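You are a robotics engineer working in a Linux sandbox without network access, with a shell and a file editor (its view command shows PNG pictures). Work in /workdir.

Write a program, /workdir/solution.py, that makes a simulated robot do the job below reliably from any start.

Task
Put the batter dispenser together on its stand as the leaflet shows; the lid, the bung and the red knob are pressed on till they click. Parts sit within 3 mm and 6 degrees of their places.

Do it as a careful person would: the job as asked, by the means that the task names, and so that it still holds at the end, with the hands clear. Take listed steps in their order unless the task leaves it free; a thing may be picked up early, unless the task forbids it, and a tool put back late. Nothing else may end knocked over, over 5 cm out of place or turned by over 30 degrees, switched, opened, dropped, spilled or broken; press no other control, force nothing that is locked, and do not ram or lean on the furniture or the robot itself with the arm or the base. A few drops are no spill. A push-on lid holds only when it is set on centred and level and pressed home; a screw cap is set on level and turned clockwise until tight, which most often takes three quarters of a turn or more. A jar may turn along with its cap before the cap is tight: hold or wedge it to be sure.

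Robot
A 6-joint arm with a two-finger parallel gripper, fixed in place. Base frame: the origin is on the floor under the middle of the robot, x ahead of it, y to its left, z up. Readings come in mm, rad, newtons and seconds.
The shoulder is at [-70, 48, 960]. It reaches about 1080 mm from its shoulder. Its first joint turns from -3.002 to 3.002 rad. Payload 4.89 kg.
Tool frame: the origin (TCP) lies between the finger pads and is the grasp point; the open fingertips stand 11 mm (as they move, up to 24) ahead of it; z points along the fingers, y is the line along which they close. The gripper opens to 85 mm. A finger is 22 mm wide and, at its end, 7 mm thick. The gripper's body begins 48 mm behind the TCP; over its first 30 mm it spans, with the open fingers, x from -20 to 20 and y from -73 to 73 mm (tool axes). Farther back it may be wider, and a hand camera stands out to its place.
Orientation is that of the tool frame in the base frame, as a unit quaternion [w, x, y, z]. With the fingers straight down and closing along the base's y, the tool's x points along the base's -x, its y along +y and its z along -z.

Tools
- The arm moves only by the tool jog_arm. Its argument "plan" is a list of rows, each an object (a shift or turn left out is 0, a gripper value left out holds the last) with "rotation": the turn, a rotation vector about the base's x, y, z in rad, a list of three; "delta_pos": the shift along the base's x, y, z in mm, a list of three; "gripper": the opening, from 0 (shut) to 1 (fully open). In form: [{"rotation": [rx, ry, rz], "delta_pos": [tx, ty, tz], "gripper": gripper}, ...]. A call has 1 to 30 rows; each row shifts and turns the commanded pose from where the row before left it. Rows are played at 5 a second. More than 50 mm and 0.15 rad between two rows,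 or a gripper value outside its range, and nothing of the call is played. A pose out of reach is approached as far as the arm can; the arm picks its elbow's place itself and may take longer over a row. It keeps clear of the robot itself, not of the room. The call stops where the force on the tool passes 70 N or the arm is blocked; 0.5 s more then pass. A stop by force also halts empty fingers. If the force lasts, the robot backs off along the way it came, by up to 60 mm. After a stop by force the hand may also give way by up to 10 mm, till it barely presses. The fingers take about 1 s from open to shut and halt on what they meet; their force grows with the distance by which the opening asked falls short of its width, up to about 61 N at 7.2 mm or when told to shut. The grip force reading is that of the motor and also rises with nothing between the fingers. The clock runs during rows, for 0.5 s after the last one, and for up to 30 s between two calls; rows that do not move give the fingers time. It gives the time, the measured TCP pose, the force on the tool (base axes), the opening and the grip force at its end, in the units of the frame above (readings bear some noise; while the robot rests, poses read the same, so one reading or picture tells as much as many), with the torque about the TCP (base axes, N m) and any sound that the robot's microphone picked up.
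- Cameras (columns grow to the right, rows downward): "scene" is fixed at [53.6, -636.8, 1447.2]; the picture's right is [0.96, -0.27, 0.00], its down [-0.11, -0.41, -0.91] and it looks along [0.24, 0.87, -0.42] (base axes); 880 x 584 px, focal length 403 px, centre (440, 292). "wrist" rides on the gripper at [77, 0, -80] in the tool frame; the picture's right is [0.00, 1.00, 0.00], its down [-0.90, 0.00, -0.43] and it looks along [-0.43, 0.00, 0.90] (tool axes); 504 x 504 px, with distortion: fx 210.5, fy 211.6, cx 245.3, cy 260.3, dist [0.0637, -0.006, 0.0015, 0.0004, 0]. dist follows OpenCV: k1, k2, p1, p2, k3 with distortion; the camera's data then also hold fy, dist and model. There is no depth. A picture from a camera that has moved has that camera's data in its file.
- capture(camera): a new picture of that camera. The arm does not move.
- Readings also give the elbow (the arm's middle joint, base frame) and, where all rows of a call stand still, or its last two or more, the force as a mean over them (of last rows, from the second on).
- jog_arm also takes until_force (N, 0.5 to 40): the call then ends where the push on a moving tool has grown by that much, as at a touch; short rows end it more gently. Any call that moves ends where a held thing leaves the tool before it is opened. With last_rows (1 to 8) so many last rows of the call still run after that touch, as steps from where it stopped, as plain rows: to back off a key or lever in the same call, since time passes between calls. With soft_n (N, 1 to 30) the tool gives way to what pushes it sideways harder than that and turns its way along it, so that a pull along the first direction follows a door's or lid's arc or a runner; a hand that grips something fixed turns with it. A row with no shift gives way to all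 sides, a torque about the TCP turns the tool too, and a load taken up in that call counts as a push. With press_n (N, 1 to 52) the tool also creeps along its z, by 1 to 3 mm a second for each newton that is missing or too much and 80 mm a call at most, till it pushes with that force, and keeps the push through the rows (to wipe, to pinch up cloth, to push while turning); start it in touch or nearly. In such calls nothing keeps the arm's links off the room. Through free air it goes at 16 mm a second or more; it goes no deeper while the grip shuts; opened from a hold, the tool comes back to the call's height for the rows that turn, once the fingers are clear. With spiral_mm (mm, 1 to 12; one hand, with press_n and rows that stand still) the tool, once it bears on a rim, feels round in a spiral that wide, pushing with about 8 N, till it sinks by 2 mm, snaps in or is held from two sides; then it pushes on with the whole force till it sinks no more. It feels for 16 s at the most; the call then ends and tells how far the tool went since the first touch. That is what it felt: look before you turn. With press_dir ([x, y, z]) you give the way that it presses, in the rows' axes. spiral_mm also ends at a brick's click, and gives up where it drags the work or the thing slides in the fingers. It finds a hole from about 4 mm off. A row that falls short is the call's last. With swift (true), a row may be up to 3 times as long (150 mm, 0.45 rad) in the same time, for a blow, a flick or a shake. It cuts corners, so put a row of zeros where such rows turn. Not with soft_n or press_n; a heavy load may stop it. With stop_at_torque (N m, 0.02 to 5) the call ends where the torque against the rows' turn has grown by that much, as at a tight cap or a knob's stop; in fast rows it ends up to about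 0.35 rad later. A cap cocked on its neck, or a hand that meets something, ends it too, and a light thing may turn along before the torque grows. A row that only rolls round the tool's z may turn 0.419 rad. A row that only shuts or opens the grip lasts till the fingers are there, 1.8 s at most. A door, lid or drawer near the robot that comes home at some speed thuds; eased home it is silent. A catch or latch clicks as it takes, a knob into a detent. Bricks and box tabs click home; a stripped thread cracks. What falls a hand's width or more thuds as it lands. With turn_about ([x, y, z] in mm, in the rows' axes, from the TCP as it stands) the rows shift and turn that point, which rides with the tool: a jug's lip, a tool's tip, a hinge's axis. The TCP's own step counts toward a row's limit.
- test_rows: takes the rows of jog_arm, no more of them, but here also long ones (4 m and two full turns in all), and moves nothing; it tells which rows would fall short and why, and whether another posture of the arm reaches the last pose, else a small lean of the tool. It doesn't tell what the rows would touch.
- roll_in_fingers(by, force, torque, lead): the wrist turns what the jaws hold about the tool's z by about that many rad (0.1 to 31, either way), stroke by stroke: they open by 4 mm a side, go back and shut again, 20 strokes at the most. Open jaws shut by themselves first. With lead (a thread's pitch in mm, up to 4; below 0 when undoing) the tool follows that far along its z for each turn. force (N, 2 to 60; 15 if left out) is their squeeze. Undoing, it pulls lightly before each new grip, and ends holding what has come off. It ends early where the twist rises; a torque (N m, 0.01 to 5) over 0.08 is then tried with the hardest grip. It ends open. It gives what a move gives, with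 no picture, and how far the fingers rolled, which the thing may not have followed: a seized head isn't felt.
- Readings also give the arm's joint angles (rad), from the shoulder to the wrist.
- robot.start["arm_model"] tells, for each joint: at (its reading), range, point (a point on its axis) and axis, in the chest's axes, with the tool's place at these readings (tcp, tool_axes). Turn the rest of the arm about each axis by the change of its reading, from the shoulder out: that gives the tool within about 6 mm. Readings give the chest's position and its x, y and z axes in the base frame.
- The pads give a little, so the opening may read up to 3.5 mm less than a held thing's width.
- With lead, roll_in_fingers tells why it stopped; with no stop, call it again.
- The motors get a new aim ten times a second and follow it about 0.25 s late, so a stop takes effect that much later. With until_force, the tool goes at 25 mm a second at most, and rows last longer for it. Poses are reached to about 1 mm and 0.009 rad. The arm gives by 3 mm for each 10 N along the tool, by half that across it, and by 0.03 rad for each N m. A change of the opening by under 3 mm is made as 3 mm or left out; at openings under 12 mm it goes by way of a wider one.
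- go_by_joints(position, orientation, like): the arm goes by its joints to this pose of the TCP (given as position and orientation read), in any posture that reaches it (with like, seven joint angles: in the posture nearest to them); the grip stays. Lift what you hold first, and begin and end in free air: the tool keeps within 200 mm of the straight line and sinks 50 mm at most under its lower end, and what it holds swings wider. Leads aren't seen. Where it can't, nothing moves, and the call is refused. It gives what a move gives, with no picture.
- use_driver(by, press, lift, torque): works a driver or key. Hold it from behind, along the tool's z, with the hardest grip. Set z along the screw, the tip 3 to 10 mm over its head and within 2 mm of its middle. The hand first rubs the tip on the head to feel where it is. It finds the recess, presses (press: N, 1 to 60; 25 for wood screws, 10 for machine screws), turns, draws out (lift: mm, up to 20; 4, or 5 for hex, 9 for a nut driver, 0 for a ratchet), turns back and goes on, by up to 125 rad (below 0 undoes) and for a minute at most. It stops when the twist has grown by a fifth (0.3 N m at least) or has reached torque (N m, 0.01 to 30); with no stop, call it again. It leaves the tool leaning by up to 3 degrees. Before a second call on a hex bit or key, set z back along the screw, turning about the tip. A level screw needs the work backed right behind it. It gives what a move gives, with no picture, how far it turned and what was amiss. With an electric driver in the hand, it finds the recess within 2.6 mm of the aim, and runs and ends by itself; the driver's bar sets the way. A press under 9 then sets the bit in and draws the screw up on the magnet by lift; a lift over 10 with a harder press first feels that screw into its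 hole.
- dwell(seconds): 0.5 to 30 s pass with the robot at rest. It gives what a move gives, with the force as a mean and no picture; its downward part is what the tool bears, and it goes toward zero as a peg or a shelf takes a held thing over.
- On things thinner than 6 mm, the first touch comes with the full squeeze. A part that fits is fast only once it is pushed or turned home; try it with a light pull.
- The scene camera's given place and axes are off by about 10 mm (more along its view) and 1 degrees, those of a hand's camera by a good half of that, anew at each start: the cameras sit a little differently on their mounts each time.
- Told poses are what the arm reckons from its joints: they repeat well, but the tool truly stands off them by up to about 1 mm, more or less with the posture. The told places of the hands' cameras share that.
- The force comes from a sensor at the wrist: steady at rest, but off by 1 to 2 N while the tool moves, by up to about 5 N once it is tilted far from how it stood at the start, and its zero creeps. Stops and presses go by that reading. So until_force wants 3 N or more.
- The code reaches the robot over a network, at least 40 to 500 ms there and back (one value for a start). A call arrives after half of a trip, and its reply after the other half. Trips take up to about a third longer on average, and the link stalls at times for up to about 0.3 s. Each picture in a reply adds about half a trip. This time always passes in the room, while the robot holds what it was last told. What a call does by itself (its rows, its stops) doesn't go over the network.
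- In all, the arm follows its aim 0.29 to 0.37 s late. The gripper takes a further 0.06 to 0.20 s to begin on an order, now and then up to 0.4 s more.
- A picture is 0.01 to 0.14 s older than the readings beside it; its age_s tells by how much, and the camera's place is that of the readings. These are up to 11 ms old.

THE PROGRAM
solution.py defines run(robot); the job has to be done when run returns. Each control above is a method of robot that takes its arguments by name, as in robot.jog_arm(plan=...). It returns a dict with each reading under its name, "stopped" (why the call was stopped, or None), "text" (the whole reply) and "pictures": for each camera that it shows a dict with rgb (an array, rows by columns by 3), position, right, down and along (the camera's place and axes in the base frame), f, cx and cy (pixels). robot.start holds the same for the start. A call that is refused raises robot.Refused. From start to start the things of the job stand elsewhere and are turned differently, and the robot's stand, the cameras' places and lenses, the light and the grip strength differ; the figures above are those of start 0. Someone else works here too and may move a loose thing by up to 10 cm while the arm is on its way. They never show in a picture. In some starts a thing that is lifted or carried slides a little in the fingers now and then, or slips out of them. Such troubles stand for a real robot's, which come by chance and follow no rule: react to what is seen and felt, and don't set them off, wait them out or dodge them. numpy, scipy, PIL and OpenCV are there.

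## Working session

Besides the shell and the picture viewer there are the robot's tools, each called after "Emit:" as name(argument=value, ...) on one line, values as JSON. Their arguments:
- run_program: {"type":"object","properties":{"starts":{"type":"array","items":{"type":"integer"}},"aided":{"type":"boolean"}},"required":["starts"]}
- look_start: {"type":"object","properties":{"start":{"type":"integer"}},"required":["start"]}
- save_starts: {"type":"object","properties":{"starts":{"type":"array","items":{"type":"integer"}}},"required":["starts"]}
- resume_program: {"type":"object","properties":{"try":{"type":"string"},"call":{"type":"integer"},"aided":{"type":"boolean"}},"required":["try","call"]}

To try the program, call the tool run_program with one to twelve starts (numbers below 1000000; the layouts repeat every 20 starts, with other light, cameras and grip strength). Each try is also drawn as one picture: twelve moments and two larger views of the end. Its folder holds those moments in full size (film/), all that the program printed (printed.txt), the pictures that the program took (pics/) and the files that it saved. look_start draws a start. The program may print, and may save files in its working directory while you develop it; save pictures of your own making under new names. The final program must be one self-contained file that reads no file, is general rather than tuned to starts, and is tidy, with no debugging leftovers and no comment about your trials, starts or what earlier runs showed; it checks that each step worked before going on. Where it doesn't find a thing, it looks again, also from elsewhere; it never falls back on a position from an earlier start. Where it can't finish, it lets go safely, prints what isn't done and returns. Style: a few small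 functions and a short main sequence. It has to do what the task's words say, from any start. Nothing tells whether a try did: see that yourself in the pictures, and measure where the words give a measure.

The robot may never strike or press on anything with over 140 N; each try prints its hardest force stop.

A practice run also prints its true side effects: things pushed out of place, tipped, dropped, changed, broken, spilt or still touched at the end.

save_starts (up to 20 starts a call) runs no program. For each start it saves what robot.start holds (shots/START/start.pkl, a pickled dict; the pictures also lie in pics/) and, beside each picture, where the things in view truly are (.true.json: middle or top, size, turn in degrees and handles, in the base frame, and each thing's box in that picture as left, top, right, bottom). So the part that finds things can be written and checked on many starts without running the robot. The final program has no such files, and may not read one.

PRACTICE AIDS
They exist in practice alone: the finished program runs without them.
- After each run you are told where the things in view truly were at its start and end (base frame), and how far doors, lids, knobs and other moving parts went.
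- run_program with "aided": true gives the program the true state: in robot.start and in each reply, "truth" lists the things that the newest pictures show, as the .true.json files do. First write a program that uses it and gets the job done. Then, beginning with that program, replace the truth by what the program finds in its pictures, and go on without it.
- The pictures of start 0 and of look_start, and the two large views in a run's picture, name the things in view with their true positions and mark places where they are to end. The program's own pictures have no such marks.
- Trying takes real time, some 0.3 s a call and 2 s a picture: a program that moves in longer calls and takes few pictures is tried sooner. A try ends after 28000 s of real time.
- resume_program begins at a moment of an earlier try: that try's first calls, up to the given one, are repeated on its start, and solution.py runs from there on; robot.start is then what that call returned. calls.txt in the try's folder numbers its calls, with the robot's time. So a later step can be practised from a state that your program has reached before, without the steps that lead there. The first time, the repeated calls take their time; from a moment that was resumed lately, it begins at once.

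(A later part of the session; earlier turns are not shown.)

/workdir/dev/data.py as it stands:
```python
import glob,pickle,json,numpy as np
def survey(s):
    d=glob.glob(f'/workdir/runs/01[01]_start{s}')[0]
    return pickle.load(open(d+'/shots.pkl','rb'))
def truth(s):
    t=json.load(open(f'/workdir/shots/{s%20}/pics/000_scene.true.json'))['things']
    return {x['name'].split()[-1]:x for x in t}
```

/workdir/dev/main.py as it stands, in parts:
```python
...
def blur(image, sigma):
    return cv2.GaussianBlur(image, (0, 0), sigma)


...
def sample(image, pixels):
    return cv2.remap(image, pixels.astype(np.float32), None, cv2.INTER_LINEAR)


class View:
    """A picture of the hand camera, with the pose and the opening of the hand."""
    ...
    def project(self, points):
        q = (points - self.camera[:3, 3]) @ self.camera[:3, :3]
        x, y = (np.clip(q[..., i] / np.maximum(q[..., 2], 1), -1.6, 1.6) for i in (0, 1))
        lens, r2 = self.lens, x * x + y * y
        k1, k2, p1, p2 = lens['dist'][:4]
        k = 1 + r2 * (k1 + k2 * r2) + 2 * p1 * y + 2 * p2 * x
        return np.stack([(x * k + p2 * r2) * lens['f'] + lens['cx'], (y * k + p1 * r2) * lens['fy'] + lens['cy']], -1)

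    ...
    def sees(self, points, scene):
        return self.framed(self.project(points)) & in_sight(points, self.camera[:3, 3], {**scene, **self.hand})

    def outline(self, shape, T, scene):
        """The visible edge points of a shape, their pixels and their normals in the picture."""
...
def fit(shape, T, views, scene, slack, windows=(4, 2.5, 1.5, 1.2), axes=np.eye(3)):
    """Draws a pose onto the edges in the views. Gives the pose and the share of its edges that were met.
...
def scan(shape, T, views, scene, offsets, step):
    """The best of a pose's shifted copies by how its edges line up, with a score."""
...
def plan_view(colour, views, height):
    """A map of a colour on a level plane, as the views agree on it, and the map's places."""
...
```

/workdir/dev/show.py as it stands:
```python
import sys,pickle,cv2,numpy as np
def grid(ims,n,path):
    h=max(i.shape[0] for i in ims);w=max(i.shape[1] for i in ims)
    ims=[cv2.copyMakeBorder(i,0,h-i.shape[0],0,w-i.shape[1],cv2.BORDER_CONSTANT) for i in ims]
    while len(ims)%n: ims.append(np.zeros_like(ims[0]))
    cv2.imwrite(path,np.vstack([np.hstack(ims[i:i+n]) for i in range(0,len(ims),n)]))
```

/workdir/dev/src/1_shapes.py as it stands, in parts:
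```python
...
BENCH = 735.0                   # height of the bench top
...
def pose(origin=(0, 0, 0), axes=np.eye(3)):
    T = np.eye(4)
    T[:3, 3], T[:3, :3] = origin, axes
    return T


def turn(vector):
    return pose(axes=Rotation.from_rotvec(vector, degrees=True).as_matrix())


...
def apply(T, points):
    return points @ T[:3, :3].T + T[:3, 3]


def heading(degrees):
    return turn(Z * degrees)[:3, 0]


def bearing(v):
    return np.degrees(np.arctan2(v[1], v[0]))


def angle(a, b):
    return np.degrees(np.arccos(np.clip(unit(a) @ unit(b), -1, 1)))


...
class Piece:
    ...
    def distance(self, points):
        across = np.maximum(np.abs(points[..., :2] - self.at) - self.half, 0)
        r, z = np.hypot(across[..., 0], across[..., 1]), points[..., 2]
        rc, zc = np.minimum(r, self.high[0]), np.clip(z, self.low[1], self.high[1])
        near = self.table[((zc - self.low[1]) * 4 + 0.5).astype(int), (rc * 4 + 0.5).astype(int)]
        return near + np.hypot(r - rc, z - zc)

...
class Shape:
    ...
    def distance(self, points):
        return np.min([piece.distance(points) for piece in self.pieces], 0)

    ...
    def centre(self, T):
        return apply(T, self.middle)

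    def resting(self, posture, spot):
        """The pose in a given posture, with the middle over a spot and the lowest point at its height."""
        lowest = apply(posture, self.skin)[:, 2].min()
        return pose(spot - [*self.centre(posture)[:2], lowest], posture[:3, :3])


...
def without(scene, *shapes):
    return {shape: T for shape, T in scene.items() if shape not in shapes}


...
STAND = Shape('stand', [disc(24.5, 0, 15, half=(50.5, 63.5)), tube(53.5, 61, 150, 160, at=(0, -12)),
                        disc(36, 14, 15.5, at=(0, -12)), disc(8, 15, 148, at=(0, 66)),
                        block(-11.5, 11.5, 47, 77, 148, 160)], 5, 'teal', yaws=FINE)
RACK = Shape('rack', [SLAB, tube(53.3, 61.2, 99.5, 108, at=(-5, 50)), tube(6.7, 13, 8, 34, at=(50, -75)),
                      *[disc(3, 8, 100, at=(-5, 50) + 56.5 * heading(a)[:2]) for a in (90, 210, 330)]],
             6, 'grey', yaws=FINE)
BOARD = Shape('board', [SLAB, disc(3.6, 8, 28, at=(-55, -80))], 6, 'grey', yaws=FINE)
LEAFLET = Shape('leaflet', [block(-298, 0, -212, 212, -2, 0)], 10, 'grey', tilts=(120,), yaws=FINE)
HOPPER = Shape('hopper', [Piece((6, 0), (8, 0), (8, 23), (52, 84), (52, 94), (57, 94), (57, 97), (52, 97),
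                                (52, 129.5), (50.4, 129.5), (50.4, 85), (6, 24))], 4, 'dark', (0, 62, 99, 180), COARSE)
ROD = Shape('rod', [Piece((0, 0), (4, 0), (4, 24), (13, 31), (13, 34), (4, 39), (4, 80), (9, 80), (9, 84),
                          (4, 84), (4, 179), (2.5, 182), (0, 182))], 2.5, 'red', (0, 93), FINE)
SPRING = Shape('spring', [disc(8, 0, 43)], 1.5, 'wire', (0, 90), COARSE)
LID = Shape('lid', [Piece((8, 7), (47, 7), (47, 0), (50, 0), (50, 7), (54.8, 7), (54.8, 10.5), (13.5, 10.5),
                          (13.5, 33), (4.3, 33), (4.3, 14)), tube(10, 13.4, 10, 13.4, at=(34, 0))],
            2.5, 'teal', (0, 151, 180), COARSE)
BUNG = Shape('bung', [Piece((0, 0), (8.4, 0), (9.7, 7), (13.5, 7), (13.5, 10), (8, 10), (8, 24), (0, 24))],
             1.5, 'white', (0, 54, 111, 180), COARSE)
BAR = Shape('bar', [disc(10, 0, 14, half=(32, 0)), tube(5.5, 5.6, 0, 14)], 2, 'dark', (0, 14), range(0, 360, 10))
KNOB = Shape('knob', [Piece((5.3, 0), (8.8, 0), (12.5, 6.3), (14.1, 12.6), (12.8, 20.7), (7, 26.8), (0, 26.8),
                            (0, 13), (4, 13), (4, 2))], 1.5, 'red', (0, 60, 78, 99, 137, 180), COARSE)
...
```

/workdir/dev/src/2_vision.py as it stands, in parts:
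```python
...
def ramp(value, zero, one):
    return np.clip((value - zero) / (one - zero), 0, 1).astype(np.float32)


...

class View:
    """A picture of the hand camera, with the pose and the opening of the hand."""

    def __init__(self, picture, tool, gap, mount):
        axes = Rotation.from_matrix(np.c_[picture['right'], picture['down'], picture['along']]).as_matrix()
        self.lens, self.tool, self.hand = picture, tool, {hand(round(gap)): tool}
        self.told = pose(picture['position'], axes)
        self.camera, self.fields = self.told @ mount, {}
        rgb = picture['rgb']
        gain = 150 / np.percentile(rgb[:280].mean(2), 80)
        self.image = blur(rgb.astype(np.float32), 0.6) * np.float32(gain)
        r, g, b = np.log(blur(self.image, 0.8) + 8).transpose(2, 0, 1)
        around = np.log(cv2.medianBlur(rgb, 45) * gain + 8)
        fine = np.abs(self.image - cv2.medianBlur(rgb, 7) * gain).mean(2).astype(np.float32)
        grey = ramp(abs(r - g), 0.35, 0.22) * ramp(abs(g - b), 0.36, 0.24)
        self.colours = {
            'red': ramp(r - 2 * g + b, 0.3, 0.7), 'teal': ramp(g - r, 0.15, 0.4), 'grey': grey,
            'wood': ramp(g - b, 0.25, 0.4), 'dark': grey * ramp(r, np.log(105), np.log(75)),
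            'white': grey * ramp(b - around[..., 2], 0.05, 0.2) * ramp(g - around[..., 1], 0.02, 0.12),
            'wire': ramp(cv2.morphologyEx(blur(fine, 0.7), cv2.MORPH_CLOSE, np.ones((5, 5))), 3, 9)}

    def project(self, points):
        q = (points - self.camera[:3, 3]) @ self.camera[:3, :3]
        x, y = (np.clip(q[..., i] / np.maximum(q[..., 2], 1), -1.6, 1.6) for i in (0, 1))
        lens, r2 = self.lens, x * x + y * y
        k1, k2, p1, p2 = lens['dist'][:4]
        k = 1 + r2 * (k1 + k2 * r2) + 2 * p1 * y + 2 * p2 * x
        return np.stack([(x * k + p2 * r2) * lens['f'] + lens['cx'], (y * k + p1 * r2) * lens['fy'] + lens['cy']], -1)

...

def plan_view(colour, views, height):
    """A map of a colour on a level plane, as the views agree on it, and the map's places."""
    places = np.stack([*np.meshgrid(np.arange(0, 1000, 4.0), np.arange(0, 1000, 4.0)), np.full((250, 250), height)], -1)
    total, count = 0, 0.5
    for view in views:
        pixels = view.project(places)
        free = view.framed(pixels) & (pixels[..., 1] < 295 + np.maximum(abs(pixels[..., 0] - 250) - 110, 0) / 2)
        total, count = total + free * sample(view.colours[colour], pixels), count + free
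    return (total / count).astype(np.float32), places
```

```bash
cd /workdir/dev/src && sed -i "s/2.5, 'teal', (0, 158), COARSE)/2.5, 'teal', (0, 151, 180), COARSE)/" 1_shapes.py && cat > 3_search.py <<'E'


FIXED = (STAND, RACK, BOARD, LEAFLET)
LEVEL, LOOSE = (20, 20, 0.3, 0.1, 0.1, 8), (10, 10, 10, 6, 6, 20)
CUES = {STAND: (15, 45), RACK: (8, 55), BOARD: (8, 55), LEAFLET: (110, 70), HOPPER: (115, 25), ROD: (28, 7),
        SPRING: (18, 7), LID: (14, 30), BUNG: (16, 7), BAR: (16, 9), KNOB: (16, 8)}


def likely_spots(shape, views, scene, allowed, count):
    """Where the views agree on a patch of a shape's colour and size that no known thing accounts for."""
    height, size = CUES[shape]
    cover, places = plan_view(shape.colour, views, BENCH + height)
    alike = {other: T for other, T in scene.items() if other is STAND or other.colour == shape.colour}
    cover *= allowed(places) & (distance(places, alike, 5) > 3)
    patches = blur(cover, size / 4) - 0.5 * blur(cover, size / 2)
    for _ in range(count):
        best = np.unravel_index(patches.argmax(), patches.shape)
        if patches[best] < 0.02:
            return
        yield places[best] - Z * height
        patches[norm(places - places[best], axis=-1) < 2 * size + 8] = 0


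def colour_share(shape, T, views, scene):
    """How much of a shape's visible side has the colour that it should have."""
    points = apply(T, shape.skin[::1 + len(shape.skin) // 150])
    shares = [sample(view.colours[shape.colour], view.project(points)[None])[0][view.sees(points, {**scene, shape: T})]
              for view in views]
    return np.concatenate(shares + [[0]]).mean()


def search(shape, views, scene, allowed, count=4):
    """Tries a shape in all its postures at the likeliest spots. Gives the best pose and its merit."""
    scene, step = without(scene, shape), float(np.clip(norm(shape.half) / 13, 2.5, 9))
    grid = np.arange(-5, 6) * step
    offsets = np.array(list(product(grid, grid, (0,) if shape in FIXED else (0, 7, 14))))
    found = [(None, 0.0)]
    for spot in likely_spots(shape, views, scene, allowed, count):
        around = spot + Z * CUES[shape][0] + np.r_[np.eye(3), -np.eye(3)] * CUES[shape][1]
        best = sorted(views, key=lambda v: norm(v.camera[:3, 3] - spot) / (0.1 + v.sees(around, scene).mean()))[:4]
        guesses = [scan(shape, shape.resting(posture, spot), best, {}, offsets, step) for posture in shape.postures]
        for _, T in sorted(guesses, key=lambda guess: -guess[0])[:3]:
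            T, met = fit(shape, T, best, scene, LEVEL if shape in FIXED else LOOSE, (2 * step ** 0.8, 4, 2.5, 1.5))
            found.append((T, met * (0.5 + 0.5 * min(1, 2 * colour_share(shape, T, best, scene)))))
            DBG.append((shape.name, spot, _, T, met, colour_share(shape, T, best, scene)))
    return max(found, key=lambda result: result[1])
DBG = []
E
cd /workdir; cat > dev/tools.py <<'E'
import sys,os,time,pickle;sys.path.insert(0,'/workdir/dev')
os.system('cat /workdir/dev/src/*.py > /workdir/dev/main.py')
import main
from main import *
from data import *
from show import grid
cv2.setNumThreads(1)
ALL=dict(stand=STAND,rack=RACK,board=BOARD,leaflet=LEAFLET,hopper=HOPPER,rod=ROD,spring=SPRING,lid=LID,bung=BUNG,bar=BAR,knob=KNOB)
def tool_of(r):
    w,x,y,z=r['orientation'];return pose(r['position'],Rotation.from_quat([x,y,z,w]).as_matrix())
def mount_of(m): return pose(m[:3],Rotation.from_rotvec(m[3:]).as_matrix())
def views_of(sh,m): return [View(c['pictures']['wrist'],tool_of(r),r['finger_gap'],m) for n,r,c in sh]
def overlay(v,scene,centre=None,half=None,k=1,only=None):
    im=v.lens['rgb'][:,:,::-1].copy();o=np.zeros(2)
    if centre is not None:
        o=np.round(v.project(np.array(centre)[None])[0])-half
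        im=cv2.warpAffine(im,np.array([[k,0,-o[0]*k],[0,k,-o[1]*k]],float),(int(2*half*k),)*2,flags=cv2.INTER_CUBIC)
    elif k!=1: im=cv2.warpAffine(im,np.array([[k,0,0],[0,k,0]],float),(int(504*k),)*2,flags=cv2.INTER_CUBIC)
    for s,T in scene.items():
        if only and s not in only: continue
        for u in (v.outline(s,T,scene)[1]-o)*k: cv2.circle(im,tuple(np.round(u*8).astype(int).tolist()),6,(0,255,0),-1,cv2.LINE_AA,3)
    return im
def desc(s,T): return f"{s.centre(T).round(1)} tilt {angle(T[:3,2],Z):.0f} yaw {bearing(T[:3,0]):.0f}"
E
cat > tmp/a.py <<'E'
import sys;sys.path.insert(0,'dev')
from tools import *
mounts=pickle.load(open('dev/mounts.pkl','rb'))
for s in map(int,sys.argv[1:]):
    t=truth(s);V=views_of(survey(s),mount_of(mounts[s]));scene={}
    wood,places=plan_view('wood',V,BENCH)
    hull=cv2.convexHull(np.argwhere(blur(wood,2)>0.5)[:,::-1].astype(np.int32));bench=cv2.fillConvexPoly(np.zeros(wood.shape,'u1'),hull,1)>0
    def allowed(P):
        ok=bench.copy()
        if STAND in scene: ok&=norm((P-scene[STAND][:3,3])[...,:2],axis=-1)<500
        if LEAFLET in scene: T=scene[LEAFLET];ok&=((P-T[:3,3])@T[:3,2])>0
        return ok
    out=[]
    for n,sh in ALL.items():
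        t0=time.time();main.DBG.clear();T,q=search(sh,V,scene,allowed)
        if T is None: out.append(f'{n} NONE');continue
        scene[sh]=T;second=max([d[4]*(0.5+0.5*min(1,2*d[5])) for d in main.DBG if norm(sh.centre(d[3])-sh.centre(T))>15],default=0)
        e=f" e{norm(sh.centre(T)-t[n]['centre']):.0f} t{angle(T[:3,2],Z)-t[n]['tilt']:.0f}" if n in t and n!='board' else f" y{bearing(T[:3,0]):.0f}"
        out.append(f'{n} {q:.2f}/{second:.2f}{e}'+(f' {time.time()-t0:.0f}s' if len(sys.argv)<4 else ''))
    print(s,' | '.join(out),flush=True)
    grid([overlay(v,scene,k=1.3) for v in V],3,f'tmp/s{s}.png');pickle.dump({k.name:v for k,v in scene.items()},open(f'tmp/scene{s}.pkl','wb'))
E
export OMP_NUM_THREADS=1 OPENBLAS_NUM_THREADS=1; python tmp/a.py 22 & sleep 1; python tmp/a.py 20; wait
```

```text
20 stand 0.73/0.44 e2 t0 8s | rack 0.67/0.34 y-46 9s | board 0.67/0.28 y-51 3s | leaflet 0.29/0.28 y45 3s | hopper 0.62/0.22 e0 t0 5s | rod 0.48/0.18 e2 t1 2s | spring 0.71/0.47 e321 t5 2s | lid NONE | bung 0.39/0.34 e287 t-66 3s | bar 0.79/0.04 e1 t0 5s | knob 0.90/0.24 e2 t3 2s
22 stand 0.66/0.44 e2 t0 8s | rack 0.48/0.37 y-30 8s | board 0.83/0.35 y-46 3s | leaflet 0.36/0.31 y-126 3s | hopper 0.22/0.17 e504 t98 2s | rod 0.18/0.17 e469 t86 2s | spring 0.33/0.24 e726 t3 1s | lid 0.19/0.19 e348 t3 8s | bung 0.35/0.20 e335 t47 2s | bar 0.29/0.27 e371 t21 5s | knob NONE
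```

```bash
cd /workdir && sed -i "s/block(-298, 0, -212, 212, -2, 0)\], 10, 'grey', tilts=(120,), yaws=FINE)/block(-298, 0, -212, 212, 0, 2)], 10, 'grey', (120,), range(0, 100, 4))/" dev/src/1_shapes.py && sed -i 's/@T\[:3,2\])>0/@T[:3,2])<0/' tmp/a.py && cat > dev/par.sh <<'E'
#!/bin/bash
# usage: par.sh script a b c ...  -> runs the script on the arguments in two processes
export OMP_NUM_THREADS=1 OPENBLAS_NUM_THREADS=1
s=$1; shift; A=(); B=(); i=0
for x in "$@"; do if ((i++%2)); then B+=($x); else A+=($x); fi; done
python $s "${A[@]}" > tmp/outA.txt 2>&1 & sleep 2; python $s "${B[@]}" > tmp/outB.txt 2>&1; wait
cat tmp/outA.txt tmp/outB.txt
E
chmod +x dev/par.sh; dev/par.sh tmp/a.py 20 22 21 23 24 25
```

```text
20 stand 0.73/0.44 e2 t0 | rack 0.67/0.34 y-46 | board 0.67/0.28 y-51 | leaflet 0.17/0.15 y-144 | hopper 0.62/0.22 e0 t0 | rod 0.48/0.18 e2 t1 | spring 0.71/0.46 e321 t5 | lid 0.63/0.47 e3 t1 | bung 0.32/0.29 e323 t-63 | bar 0.79/0.04 e1 t0 | knob 0.90/0.24 e2 t3
21 stand 0.56/0.37 e3 t0 | rack 0.48/0.27 y-38 | board 0.58/0.38 y-49 | leaflet 0.25/0.19 y-133 | hopper 0.51/0.25 e4 t1 | rod 0.41/0.17 e3 t1 | spring 0.53/0.35 e1 t2 | lid 0.66/0.41 e6 t1 | bung 0.61/0.23 e2 t-4 | bar 0.75/0.28 e2 t-1 | knob 0.76/0.29 e2 t4
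24 stand 0.70/0.51 e1 t0 | rack 0.53/0.26 y-44 | board 0.47/0.46 y135 | leaflet 0.50/0.38 y-133 | hopper 0.66/0.22 e4 t1 | rod 0.48/0.15 e2 t0 | spring 0.74/0.60 e299 t-86 | lid 0.66/0.28 e0 t0 | bung 0.67/0.61 e1 t1 | bar 0.76/0.24 e2 t2 | knob 0.52/0.34 e2 t2
22 stand 0.66/0.44 e2 t0 | rack 0.48/0.37 y-30 | board 0.83/0.35 y-46 | leaflet 0.38/0.36 y-126 | hopper 0.58/0.21 e3 t1 | rod 0.40/0.15 e3 t1 | spring 0.68/0.38 e2 t-6 | lid 0.67/0.37 e3 t1 | bung 0.40/0.39 e343 t122 | bar 0.77/0.14 e3 t1 | knob 0.78/0.26 e2 t-81
23 stand 0.75/0.19 e1 t0 | rack 0.27/0.27 y138 | board 0.35/0.34 y132 | leaflet 0.34/0.22 y-139 | hopper 0.60/0.36 e3 t1 | rod NONE | spring 0.55/0.46 e357 t92 | lid 0.70/0.15 e0 t0 | bung 0.44/0.40 e503 t58 | bar 0.34/0.28 e185 t9 | knob NONE
25 stand 0.65/0.41 e2 t0 | rack 0.47/0.33 y-42 | board 0.68/0.31 y-38 | leaflet 0.38/0.38 y-130 | hopper 0.58/0.21 e4 t1 | rod 0.41/0.14 e3 t0 | spring 0.60/0.48 e371 t8 | lid 0.48/0.29 e20 t169 | bung 0.42/0.39 e330 t55 | bar 0.73/0.09 e3 t1 | knob 0.72/0.19 e2 t-109
```

View /workdir/tmp/s23.png

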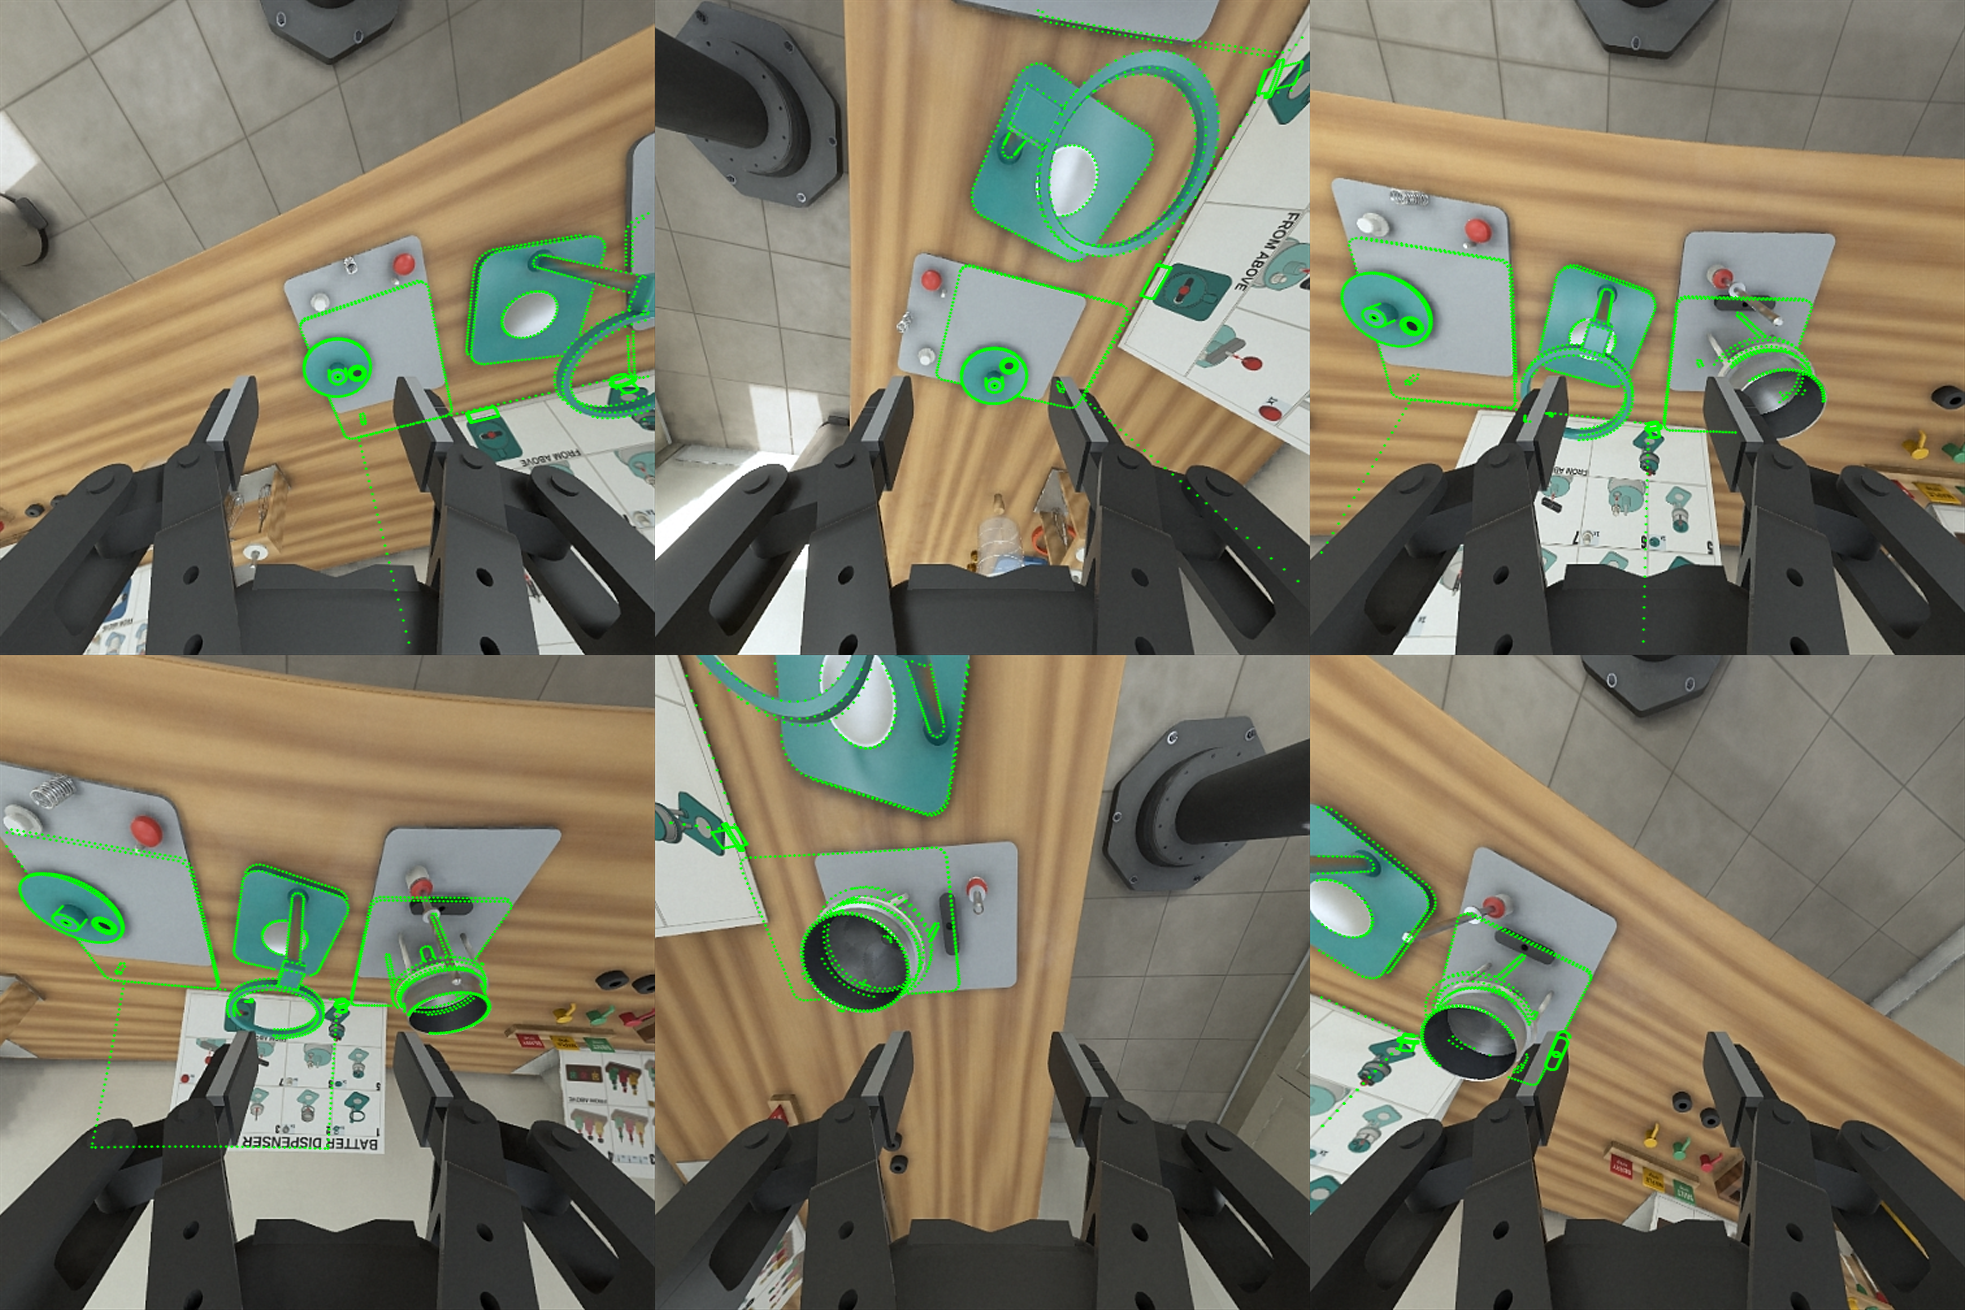

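```bash
cd /workdir && cat > tmp/b.py <<'E'
import sys;sys.path.insert(0,'dev')
from tools import *
mounts=pickle.load(open('dev/mounts.pkl','rb'))
print('   wood(r-g,g-b,g) | board | knob | lid | bar | bung | hand')
for s in range(20,40):
    t=truth(s);V=views_of(survey(s),mount_of(mounts[s]));o=[]
    c=np.array(t['stand']['centre']);rod=np.array(t['rod']['centre']);Ry=turn(Z*t['rod']['yaw'])[:3,:3]
    pts=[[*(c-heading(50)*150)[:2],735],[*(rod+Ry@[-100,30,0])[:2],743]]+[t[n]['centre'] for n in('knob','lid','bar','bung')]
    for p in pts:
        p=np.array([p],float)+np.random.uniform(-4,4,(20,3));L=[]
        for v in V:
            k=v.sees(p,{})
            if k.any(): L+=list(sample(v.image,v.project(p)[None])[0][k])
        r,g,b=np.log(np.median(L,0)+8);o.append(f'{r-g:.2f} {g-b:.2f} {np.exp(g)-8:3.0f}')
    r,g,b=np.log(np.median(V[2].image[470:500,220:280].reshape(-1,3),0)+8);o.append(f'{r-g:.2f} {g-b:.2f} {np.exp(g)-8:3.0f}')
    print(s,' | '.join(o))
E
python tmp/b.py
```

```text
   wood(r-g,g-b,g) | board | knob | lid | bar | bung | hand
20 0.24 0.33 122 | -0.02 0.02 152 | 0.83 0.10  77 | -0.89 0.02 113 | -0.01 0.01  29 | 0.00 0.05 189 | -0.02 0.02  45
21 0.23 0.34 135 | -0.02 0.02 155 | 0.78 0.10  83 | -0.86 -0.00 113 | 0.04 0.07  45 | 0.01 0.05 193 | -0.02 -0.00  49
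22 0.22 0.36 143 | 0.00 0.03 161 | 0.73 0.11  74 | -0.61 0.05 128 | 0.02 0.03  62 | 0.02 0.05 194 | 0.02 0.05  37
23 0.16 0.31 157 | -0.06 -0.02 139 | 0.74 0.05  86 | -0.75 0.01 127 | -0.04 -0.00  36 | -0.03 0.02 201 | -0.02 0.01  53
24 0.27 0.45 146 | 0.04 0.11 159 | 0.58 0.19  76 | -0.65 0.11 106 | 0.06 0.14  43 | 0.05 0.11 184 | 0.07 0.19  34
25 0.22 0.39 148 | 0.02 0.04 138 | 0.86 0.15  75 | -0.74 0.07 108 | 0.05 0.06  39 | 0.04 0.07 192 | 0.05 0.07  46
26 0.15 0.29 154 | -0.03 -0.02 151 | 0.73 0.06  79 | -0.72 0.01 108 | -0.02 -0.02  54 | -0.01 0.02 186 | 0.03 0.07  41
27 0.20 0.37 160 | 0.02 0.04 156 | 0.81 0.09  75 | -0.51 0.03 116 | 0.02 0.04  61 | 0.02 0.04 194 | -0.02 0.00  37
28 0.22 0.39 157 | 0.01 0.05 155 | 0.82 0.15  82 | -0.59 0.07 134 | 0.03 0.09  36 | 0.02 0.07 226 | 0.02 0.09  42
29 0.21 0.33 150 | 0.02 0.00 148 | 0.89 0.10  52 | -0.60 0.02 119 | 0.03 0.00  62 | 0.04 0.06 192 | 0.07 0.05  46
30 0.20 0.34 152 | 0.00 0.03 141 | 0.81 0.13  66 | -0.67 0.04 120 | 0.04 0.07  95 | 0.02 0.03 204 | 0.02 0.03  38
31 0.11 0.33 152 | -0.06 -0.00 154 | 0.68 0.09  84 | -0.55 0.03 140 | -0.07 -0.01  54 | -0.04 0.01 192 | -0.03 0.07  45
32 0.26 0.31 129 | 0.01 0.02 151 | 0.81 0.11  85 | -0.60 0.05 135 | 0.07 0.05  50 | 0.03 0.06 202 | 0.05 0.10  39
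33 0.26 0.37 156 | 0.06 0.04 151 | 0.84 0.13  81 | -0.64 0.07 121 | 0.06 0.04  51 | 0.05 0.05 214 | 0.11 0.09  41
34 0.29 0.37 143 | 0.10 0.04 140 | 0.84 0.13  77 | -0.83 0.09  75 | 0.11 0.08  48 | 0.14 0.11 150 | 0.16 0.13  25
35 0.21 0.31 156 | 0.03 0.01 156 | 0.86 0.10  77 | -0.67 0.03 120 | 0.04 0.00  48 | 0.05 0.05 166 | 0.05 0.05  36
36 0.22 0.39 147 | 0.01 0.04  88 | 0.82 0.13  82 | -0.59 0.06 138 | 0.02 0.04  44 | 0.02 0.06 201 | 0.05 0.11  38
37 0.18 0.35 152 | -0.02 0.00 155 | 0.91 0.13  57 | -0.62 0.02 137 | 0.06 0.08  51 | -0.00 0.03 194 | 0.00 0.02  41
38 0.18 0.29 156 | -0.03 -0.05 153 | 0.72 0.02  75 | -0.73 -0.03 117 | -0.01 -0.01  53 | 0.00 0.01 145 | -0.00 0.01 195
39 0.22 0.32 138 | -0.02 -0.00 162 | 0.80 0.09  82 | -0.80 0.01 117 | -0.01 0.01  41 | -0.00 0.02 202 | 0.01 0.03  31
```

```bash
cd /workdir && python - <<'E'
import re
p='dev/src/2_vision.py';s=open(p).read()
a=s.index("        rgb = picture['rgb']");b=s.index("    def project(self, points):")
s=s[:a]+'''        self.image = blur(picture['rgb'].astype(np.float32), 0.6)
        self.image *= 150 / np.percentile(self.image[:280].mean(2), 80)
        self.colours = colour_maps(self.image)

'''+s[b:]
s=s.replace('''class View:
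''','''def colour_maps(image):
    """How well each pixel fits each colour. The dark grey fingers serve as the white balance."""
    lower = image[2 * len(image) // 3:].reshape(-1, 3)
    fingers = lower[lower.sum(1) <= np.percentile(lower.sum(1), 40)].mean(0) + 8
    image = np.clip(image * (fingers.mean() / fingers) ** 0.7, 0, 255).astype(np.float32)
    r, g, b = np.log(blur(image, 0.8) + 8).transpose(2, 0, 1)
    around = np.log(cv2.medianBlur(image.astype(np.uint8), 45) + np.float32(8))
    fine = np.abs(image - cv2.medianBlur(np.rint(image).astype(np.uint8), 7)).mean(2)
    wood, teal, red = ramp(r - b, 0.22, 0.36), ramp(g - r, 0.18, 0.4), ramp(r - 2 * g + b, 0.15, 0.45)
    grey = (1 - wood) * (1 - teal)
    return {'wood': wood * (1 - red), 'red': red, 'teal': teal, 'grey': grey, 'dark': grey * ramp(r, 4.7, 4.4),
            'white': grey * ramp(b - around[..., 2], 0.05, 0.2) * ramp(g, 4.9, 5.1),
            'wire': ramp(cv2.morphologyEx(blur(fine, 0.7), cv2.MORPH_CLOSE, np.ones((5, 5))), 2.5, 7)}


class View:
''')
s=s[:s.index("def plan_view")]+'''PLACES = np.stack(np.meshgrid(np.arange(0, 1000, 4.0), np.arange(0, 1000, 4.0), [BENCH]), -1)[:, :, 0]


def plan_view(colour, views, scene, height, area):
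    """A map of a colour over an area of PLACES, at a height above the bench, as the views agree on it."""
    places = PLACES + Z * height
    maps = np.array([sample(view.colours[colour], view.project(places)) for view in views])
    hit = area & (maps.max(0) > 0.3)
    seen = np.array([view.sees(places[hit], scene) for view in views])
    cover = np.zeros(hit.shape, np.float32)
    cover[hit] = (maps[:, hit] * seen).sum(0) / (seen.sum(0) + 0.7)
    return cover
'''
open(p,'w').write(s)
p='dev/src/3_search.py';s=open(p).read()
a=s.index("def likely_spots");b=s.index("def colour_share")
s=s[:a]+'''def likely_spots(shape, views, scene, area, count):
    """Where the views agree on a patch of a shape's colour and size that no known thing accounts for."""
    height, size = CUES[shape]
    cover = plan_view(shape.colour, views, scene, height, area)
    patches = blur(cover, size / 4) - 0.5 * blur(cover, size / 2)
    for _ in range(count):
        best = np.unravel_index(patches.argmax(), patches.shape)
        if patches[best] < 0.02:
            return
        yield PLACES[best]
        patches[norm(PLACES - PLACES[best], axis=-1) < 2 * size + 8] = 0


'''+s[b:]
s=s.replace("def search(shape, views, scene, allowed, count=4)","def search(shape, views, scene, area, count=3)").replace("scene, allowed, count):","scene, area, count):")
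s=s.replace("grid = np.arange(-5, 6) * step","grid = np.arange(-(reach := round(1.5 * CUES[shape][1] / step)), reach + 1) * step")
s=s.replace("LID: (14, 30)","LID: (14, 20)").replace("STAND: (15, 45), RACK: (8, 55), BOARD: (8, 55)","STAND: (15, 35), RACK: (7, 45), BOARD: (7, 45)").replace("LID: (14, 20)","LID: (13, 22)")
open(p,'w').write(s)
E
cat > tmp/a.py <<'E'
import sys;sys.path.insert(0,'dev')
from tools import *
mounts=pickle.load(open('dev/mounts.pkl','rb'))
for s in map(int,sys.argv[1:]):
    t=truth(s);V=views_of(survey(s),np.eye(4));scene={}
    area=norm(PLACES-BASE-Z*BENCH,axis=-1)<960
    out=[]
    for n in 'stand leaflet hopper rack board rod lid knob bar bung spring'.split():
        sh=ALL[n]
        t0=time.time();main.DBG.clear();T,q=search(sh,V,scene,area)
        if T is None: out.append(f'{n} NONE');continue
        if sh is STAND:
            T,q=fit(sh,T,V,{},LEVEL+(8,8,8,.7,.7,.7),(8,6,4,2.5,1.5,1.2));m=inv(V[0].told)@V[0].camera;out.append(f'{(m[:3,3]-mounts[s][:3]).round(1)}')
            wood=plan_view('wood',V,{},0,np.ones_like(area))
            hull=cv2.convexHull(np.argwhere(blur(wood,2)>0.4)[:,::-1].astype(np.int32));area&=cv2.fillConvexPoly(np.zeros(wood.shape,'u1'),hull,1)>0
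            area&=norm(PLACES-T[:3,3],axis=-1)<500
        if sh is LEAFLET: area&=distance(PLACES,{LEAFLET:T@pose([0,0,200])},300)>200
        scene[sh]=T;second=max([d[4]*(0.5+0.5*min(1,2*d[5])) for d in main.DBG if norm(sh.centre(d[3])-sh.centre(T))>15],default=0)
        e=f" e{norm(sh.centre(T)-t[n]['centre']):.0f} t{angle(T[:3,2],Z)-t[n]['tilt']:.0f}" if n in t and n!='board' else f" y{bearing(T[:3,0]):.0f}"
        out.append(f'{n[:3]} {q*100:.0f}/{second*100:.0f}{e}'+(f' {time.time()-t0:.0f}s' if len(sys.argv)<3 else ''))
    print(s,'|'.join(out),flush=True)
    grid([overlay(v,scene,k=1.3) for v in V],3,f'tmp/s{s}.png');pickle.dump(({k.name:v for k,v in scene.items()},m),open(f'tmp/scene{s}.pkl','wb'))
E
time dev/par.sh tmp/a.py $(seq 20 39)
```

```text
20 [ 1.4 -2.5 -0.3]|sta 74/14 e1 t0|lea 37/31 y-122|hop 66/21 e1 t1|rac 73/34 y-46|boa 79/69 y134|rod 59/19 e1 t0|lid 64/48 e2 t1|kno 93/0 e2 t3|bar 79/0 e1 t0|bun 64/44 e2 t-56|spr 48/47 e2 t5
22 [1.2 1.6 1.2]|sta 60/31 e6 t0|lea 41/31 y-125|hop 50/21 e5 t1|rac 62/33 y-30|boa 75/72 y-46|rod 34/21 e6 t1|lid 59/29 e5 t1|kno 71/16 e5 t-79|bar 71/9 e4 t2|bun 24/24 e463 t45|spr 54/51 e4 t5
24 [-2.8 -0.3 -1. ]|sta 62/13 e6 t0|lea 54/21 y-134|hop 56/27 e6 t1|rac 62/25 y-44|boa 66/52 y136|rod 52/20 e5 t0|lid 48/41 e7 t4|kno 58/45 e19 t59|bar 64/51 e14 t4|bun 37/30 e265 t49|spr 45/45 e104 t-4
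26 [ 5.7 -4.6 -0.8]|sta 75/12 e1 t0|lea 55/20 y-131|hop 64/25 e2 t0|rac 66/32 y-48|boa 82/76 y-45|rod 62/20 e1 t0|lid 66/42 e1 t1|kno 87/15 e1 t4|bar 81/35 e1 t1|bun 38/31 e314 t-66|spr 55/45 e7 t5
28 [-1.1  0.1 -3. ]|sta 75/33 e1 t0|lea 50/15 y-137|hop 48/25 e2 t1|rac 63/35 y-45|boa 73/68 y-50|rod 57/19 e1 t0|lid 69/40 e1 t1|kno 86/21 e1 t4|bar 47/28 e3 t-26|bun 84/43 e1 t1|spr 57/55 e359 t92
30 [ 0.2 -0.6  0.1]|sta 76/36 e1 t0|lea 56/26 y-131|hop 70/30 e2 t1|rac 79/46 y-43|boa 82/77 y137|rod 58/19 e1 t0|lid 68/41 e1 t-0|kno 86/0 e2 t-175|bar 65/36 e1 t0|bun 40/25 e430 t47|spr 51/36 e2 t3
32 [ 0.3 -1.  -1.4]|sta 78/12 e2 t0|lea 58/29 y-123|hop 45/26 e2 t1|rac 70/36 y-46|boa 81/38 y-52|rod 57/17 e2 t0|lid 72/45 e3 t1|kno 92/0 e3 t1|bar 79/0 e1 t-1|bun 33/30 e108 t44|spr 52/42 e2 t4
34 [-3.7 -5.   3.4]|sta 74/24 e1 t0|lea 64/15 y-127|hop 60/22 e2 t1|rac 63/42 y-45|boa 75/74 y132|rod 58/13 e1 t0|lid 65/47 e1 t2|kno 83/0 e1 t2|bar 78/35 e2 t0|bun 78/30 e0 t0|spr 55/50 e362 t90
36 [ 1.9 -0.  -1.9]|sta 72/32 e1 t0|lea 63/29 y-133|hop 64/26 e2 t0|rac 72/33 y-48|boa 82/73 y132|rod 59/16 e1 t0|lid 71/41 e1 t1|kno 90/0 e1 t2|bar 83/0 e0 t0|bun 78/19 e1 t-1|spr 55/47 e201 t87
38 [ 0.8 -1.1 -0.1]|sta 80/16 e1 t0|lea 58/17 y-143|hop 65/25 e2 t1|rac 70/40 y-44|boa 83/75 y-45|rod 61/15 e1 t0|lid 71/44 e2 t1|kno 94/0 e2 t4|bar 82/23 e1 t-1|bun 41/32 e237 t32|spr 51/49 e360 t91
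21 [-1.1  3.3  5.7]|sta 75/39 e1 t0|lea 67/23 y-132|hop 53/21 e3 t0|rac 67/35 y-38|boa 78/77 y-38|rod 57/12 e1 t0|lid 73/45 e1 t1|kno 92/39 e1 t3|bar 80/45 e0 t-1|bun 79/30 e1 t-1|spr 52/41 e2 t2
23 [-0.4  1.   0.7]|sta 76/12 e1 t0|lea 64/35 y-137|hop 62/34 e3 t1|rac 72/40 y-42|boa 79/76 y138|rod 59/12 e2 t0|lid 68/47 e0 t0|kno 90/23 e1 t2|bar 86/39 e1 t0|bun 26/26 e243 t36|spr 48/48 e186 t82
25 [ 1.1  1.3 -3.3]|sta 71/28 e2 t0|lea 73/13 y-130|hop 56/24 e1 t1|rac 69/36 y-43|boa 71/42 y-38|rod 53/15 e1 t0|lid 48/0 e17 t169|kno 77/37 e1 t-41|bar 79/0 e1 t0|bun 36/24 e539 t39|spr 57/57 e168 t87
27 [ 0.9 -5.   2.2]|sta 79/33 e1 t0|lea 29/27 y-135|hop 24/23 e83 t59|rac 52/25 y-51|boa 74/43 y129|rod NONE|lid 20/0 e259 t178|knob NONE|bar 73/28 e2 t-1|bun 27/23 e449 t39|spr 44/38 e635 t4
29 [ 2.8 -2.7  3.2]|sta 67/29 e1 t0|lea 52/33 y-142|hop 53/23 e4 t1|rac 59/31 y-43|boa 75/66 y-43|rod 52/13 e1 t0|lid 66/36 e1 t1|kno 76/15 e2 t-84|bar 78/0 e1 t2|bun 75/24 e1 t3|spr 56/49 e149 t82
31 [ 0.2  1.3 -0.3]|sta 67/10 e2 t0|lea 61/14 y-153|hop 57/24 e4 t2|rac 60/33 y-39|boa 71/70 y-45|rod 50/14 e2 t0|lid 64/35 e3 t2|kno 90/0 e1 t5|bar 77/0 e3 t2|bun 32/29 e555 t52|spr 49/44 e205 t88
33 [1.3 0.1 0.7]|sta 75/38 e1 t0|lea 58/28 y-131|hop 44/26 e4 t0|rac 66/39 y-41|boa 80/78 y-43|rod 56/10 e1 t0|lid 48/20 e16 t171|kno 84/0 e1 t-21|bar 84/0 e2 t1|bun 30/30 e514 t38|spr 41/37 e193 t105
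35 [-1.6 -1.3 -1.7]|sta 69/31 e2 t0|lea 33/17 y-144|hop 53/29 e3 t0|rac 73/37 y-33|boa 78/73 y147|rod 56/13 e2 t0|lid 62/0 e5 t8|kno 70/14 e1 t-97|bar 82/0 e2 t0|bun 44/35 e511 t48|spr 59/48 e3 t3
37 [0.3 0.2 0.3]|sta 74/40 e1 t0|lea 65/23 y-120|hop 57/24 e1 t0|rac 73/34 y-46|boa 84/81 y-46|rod 60/16 e1 t0|lid 72/22 e1 t1|kno 87/31 e1 t-179|bar 82/23 e0 t2|bun 67/40 e0 t5|spr 55/49 e3 t2
39 [ 0.2 -0.9 -0.6]|sta 72/34 e1 t0|lea 30/24 y-135|hop 24/13 e91 t58|rac 20/18 y-171|boa 39/38 y42|rod NONE|lid NONE|knob NONE|bar 57/23 e10 t1|bun 30/26 e457 t133|spr 46/40 e652 t-17
real	8m14.903s
user	14m54.611s
sys	0m7.426s
```

```bash
cd /workdir && cat > tmp/b.py <<'E'
import sys;sys.path.insert(0,'dev')
from tools import *
ims=[]
for s in (26,23,33):
    sc,m=pickle.load(open(f'tmp/scene{s}.pkl','rb'));scene={ALL[k]:v for k,v in sc.items() if k not in('bung','spring')}
    V=views_of(survey(s),m);v=V[0]
    ims+=[v.lens['rgb'][:350,:,::-1]]+[cv2.cvtColor((v.colours[c][:350]*255).astype('u1'),cv2.COLOR_GRAY2BGR) for c in('white','wire')]
    area=norm(PLACES-scene[STAND][:3,3],axis=-1)<500
    im=np.dstack([plan_view('white',V,scene,16,area),plan_view('wire',V,scene,18,area),np.zeros((250,250))])
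    im=cv2.resize((im*255).astype('u1'),None,fx=1.4,fy=1.4)
    for n,c in(('bung',(255,100,100)),('spring',(0,0,255))): cv2.circle(im,tuple(int(x*.35) for x in truth(s)[n]['centre'][:2]),9,c)
    ims.append(im)
grid(ims,4,'tmp/y.png')
E
python tmp/b.py
```

```text
(no output)
```

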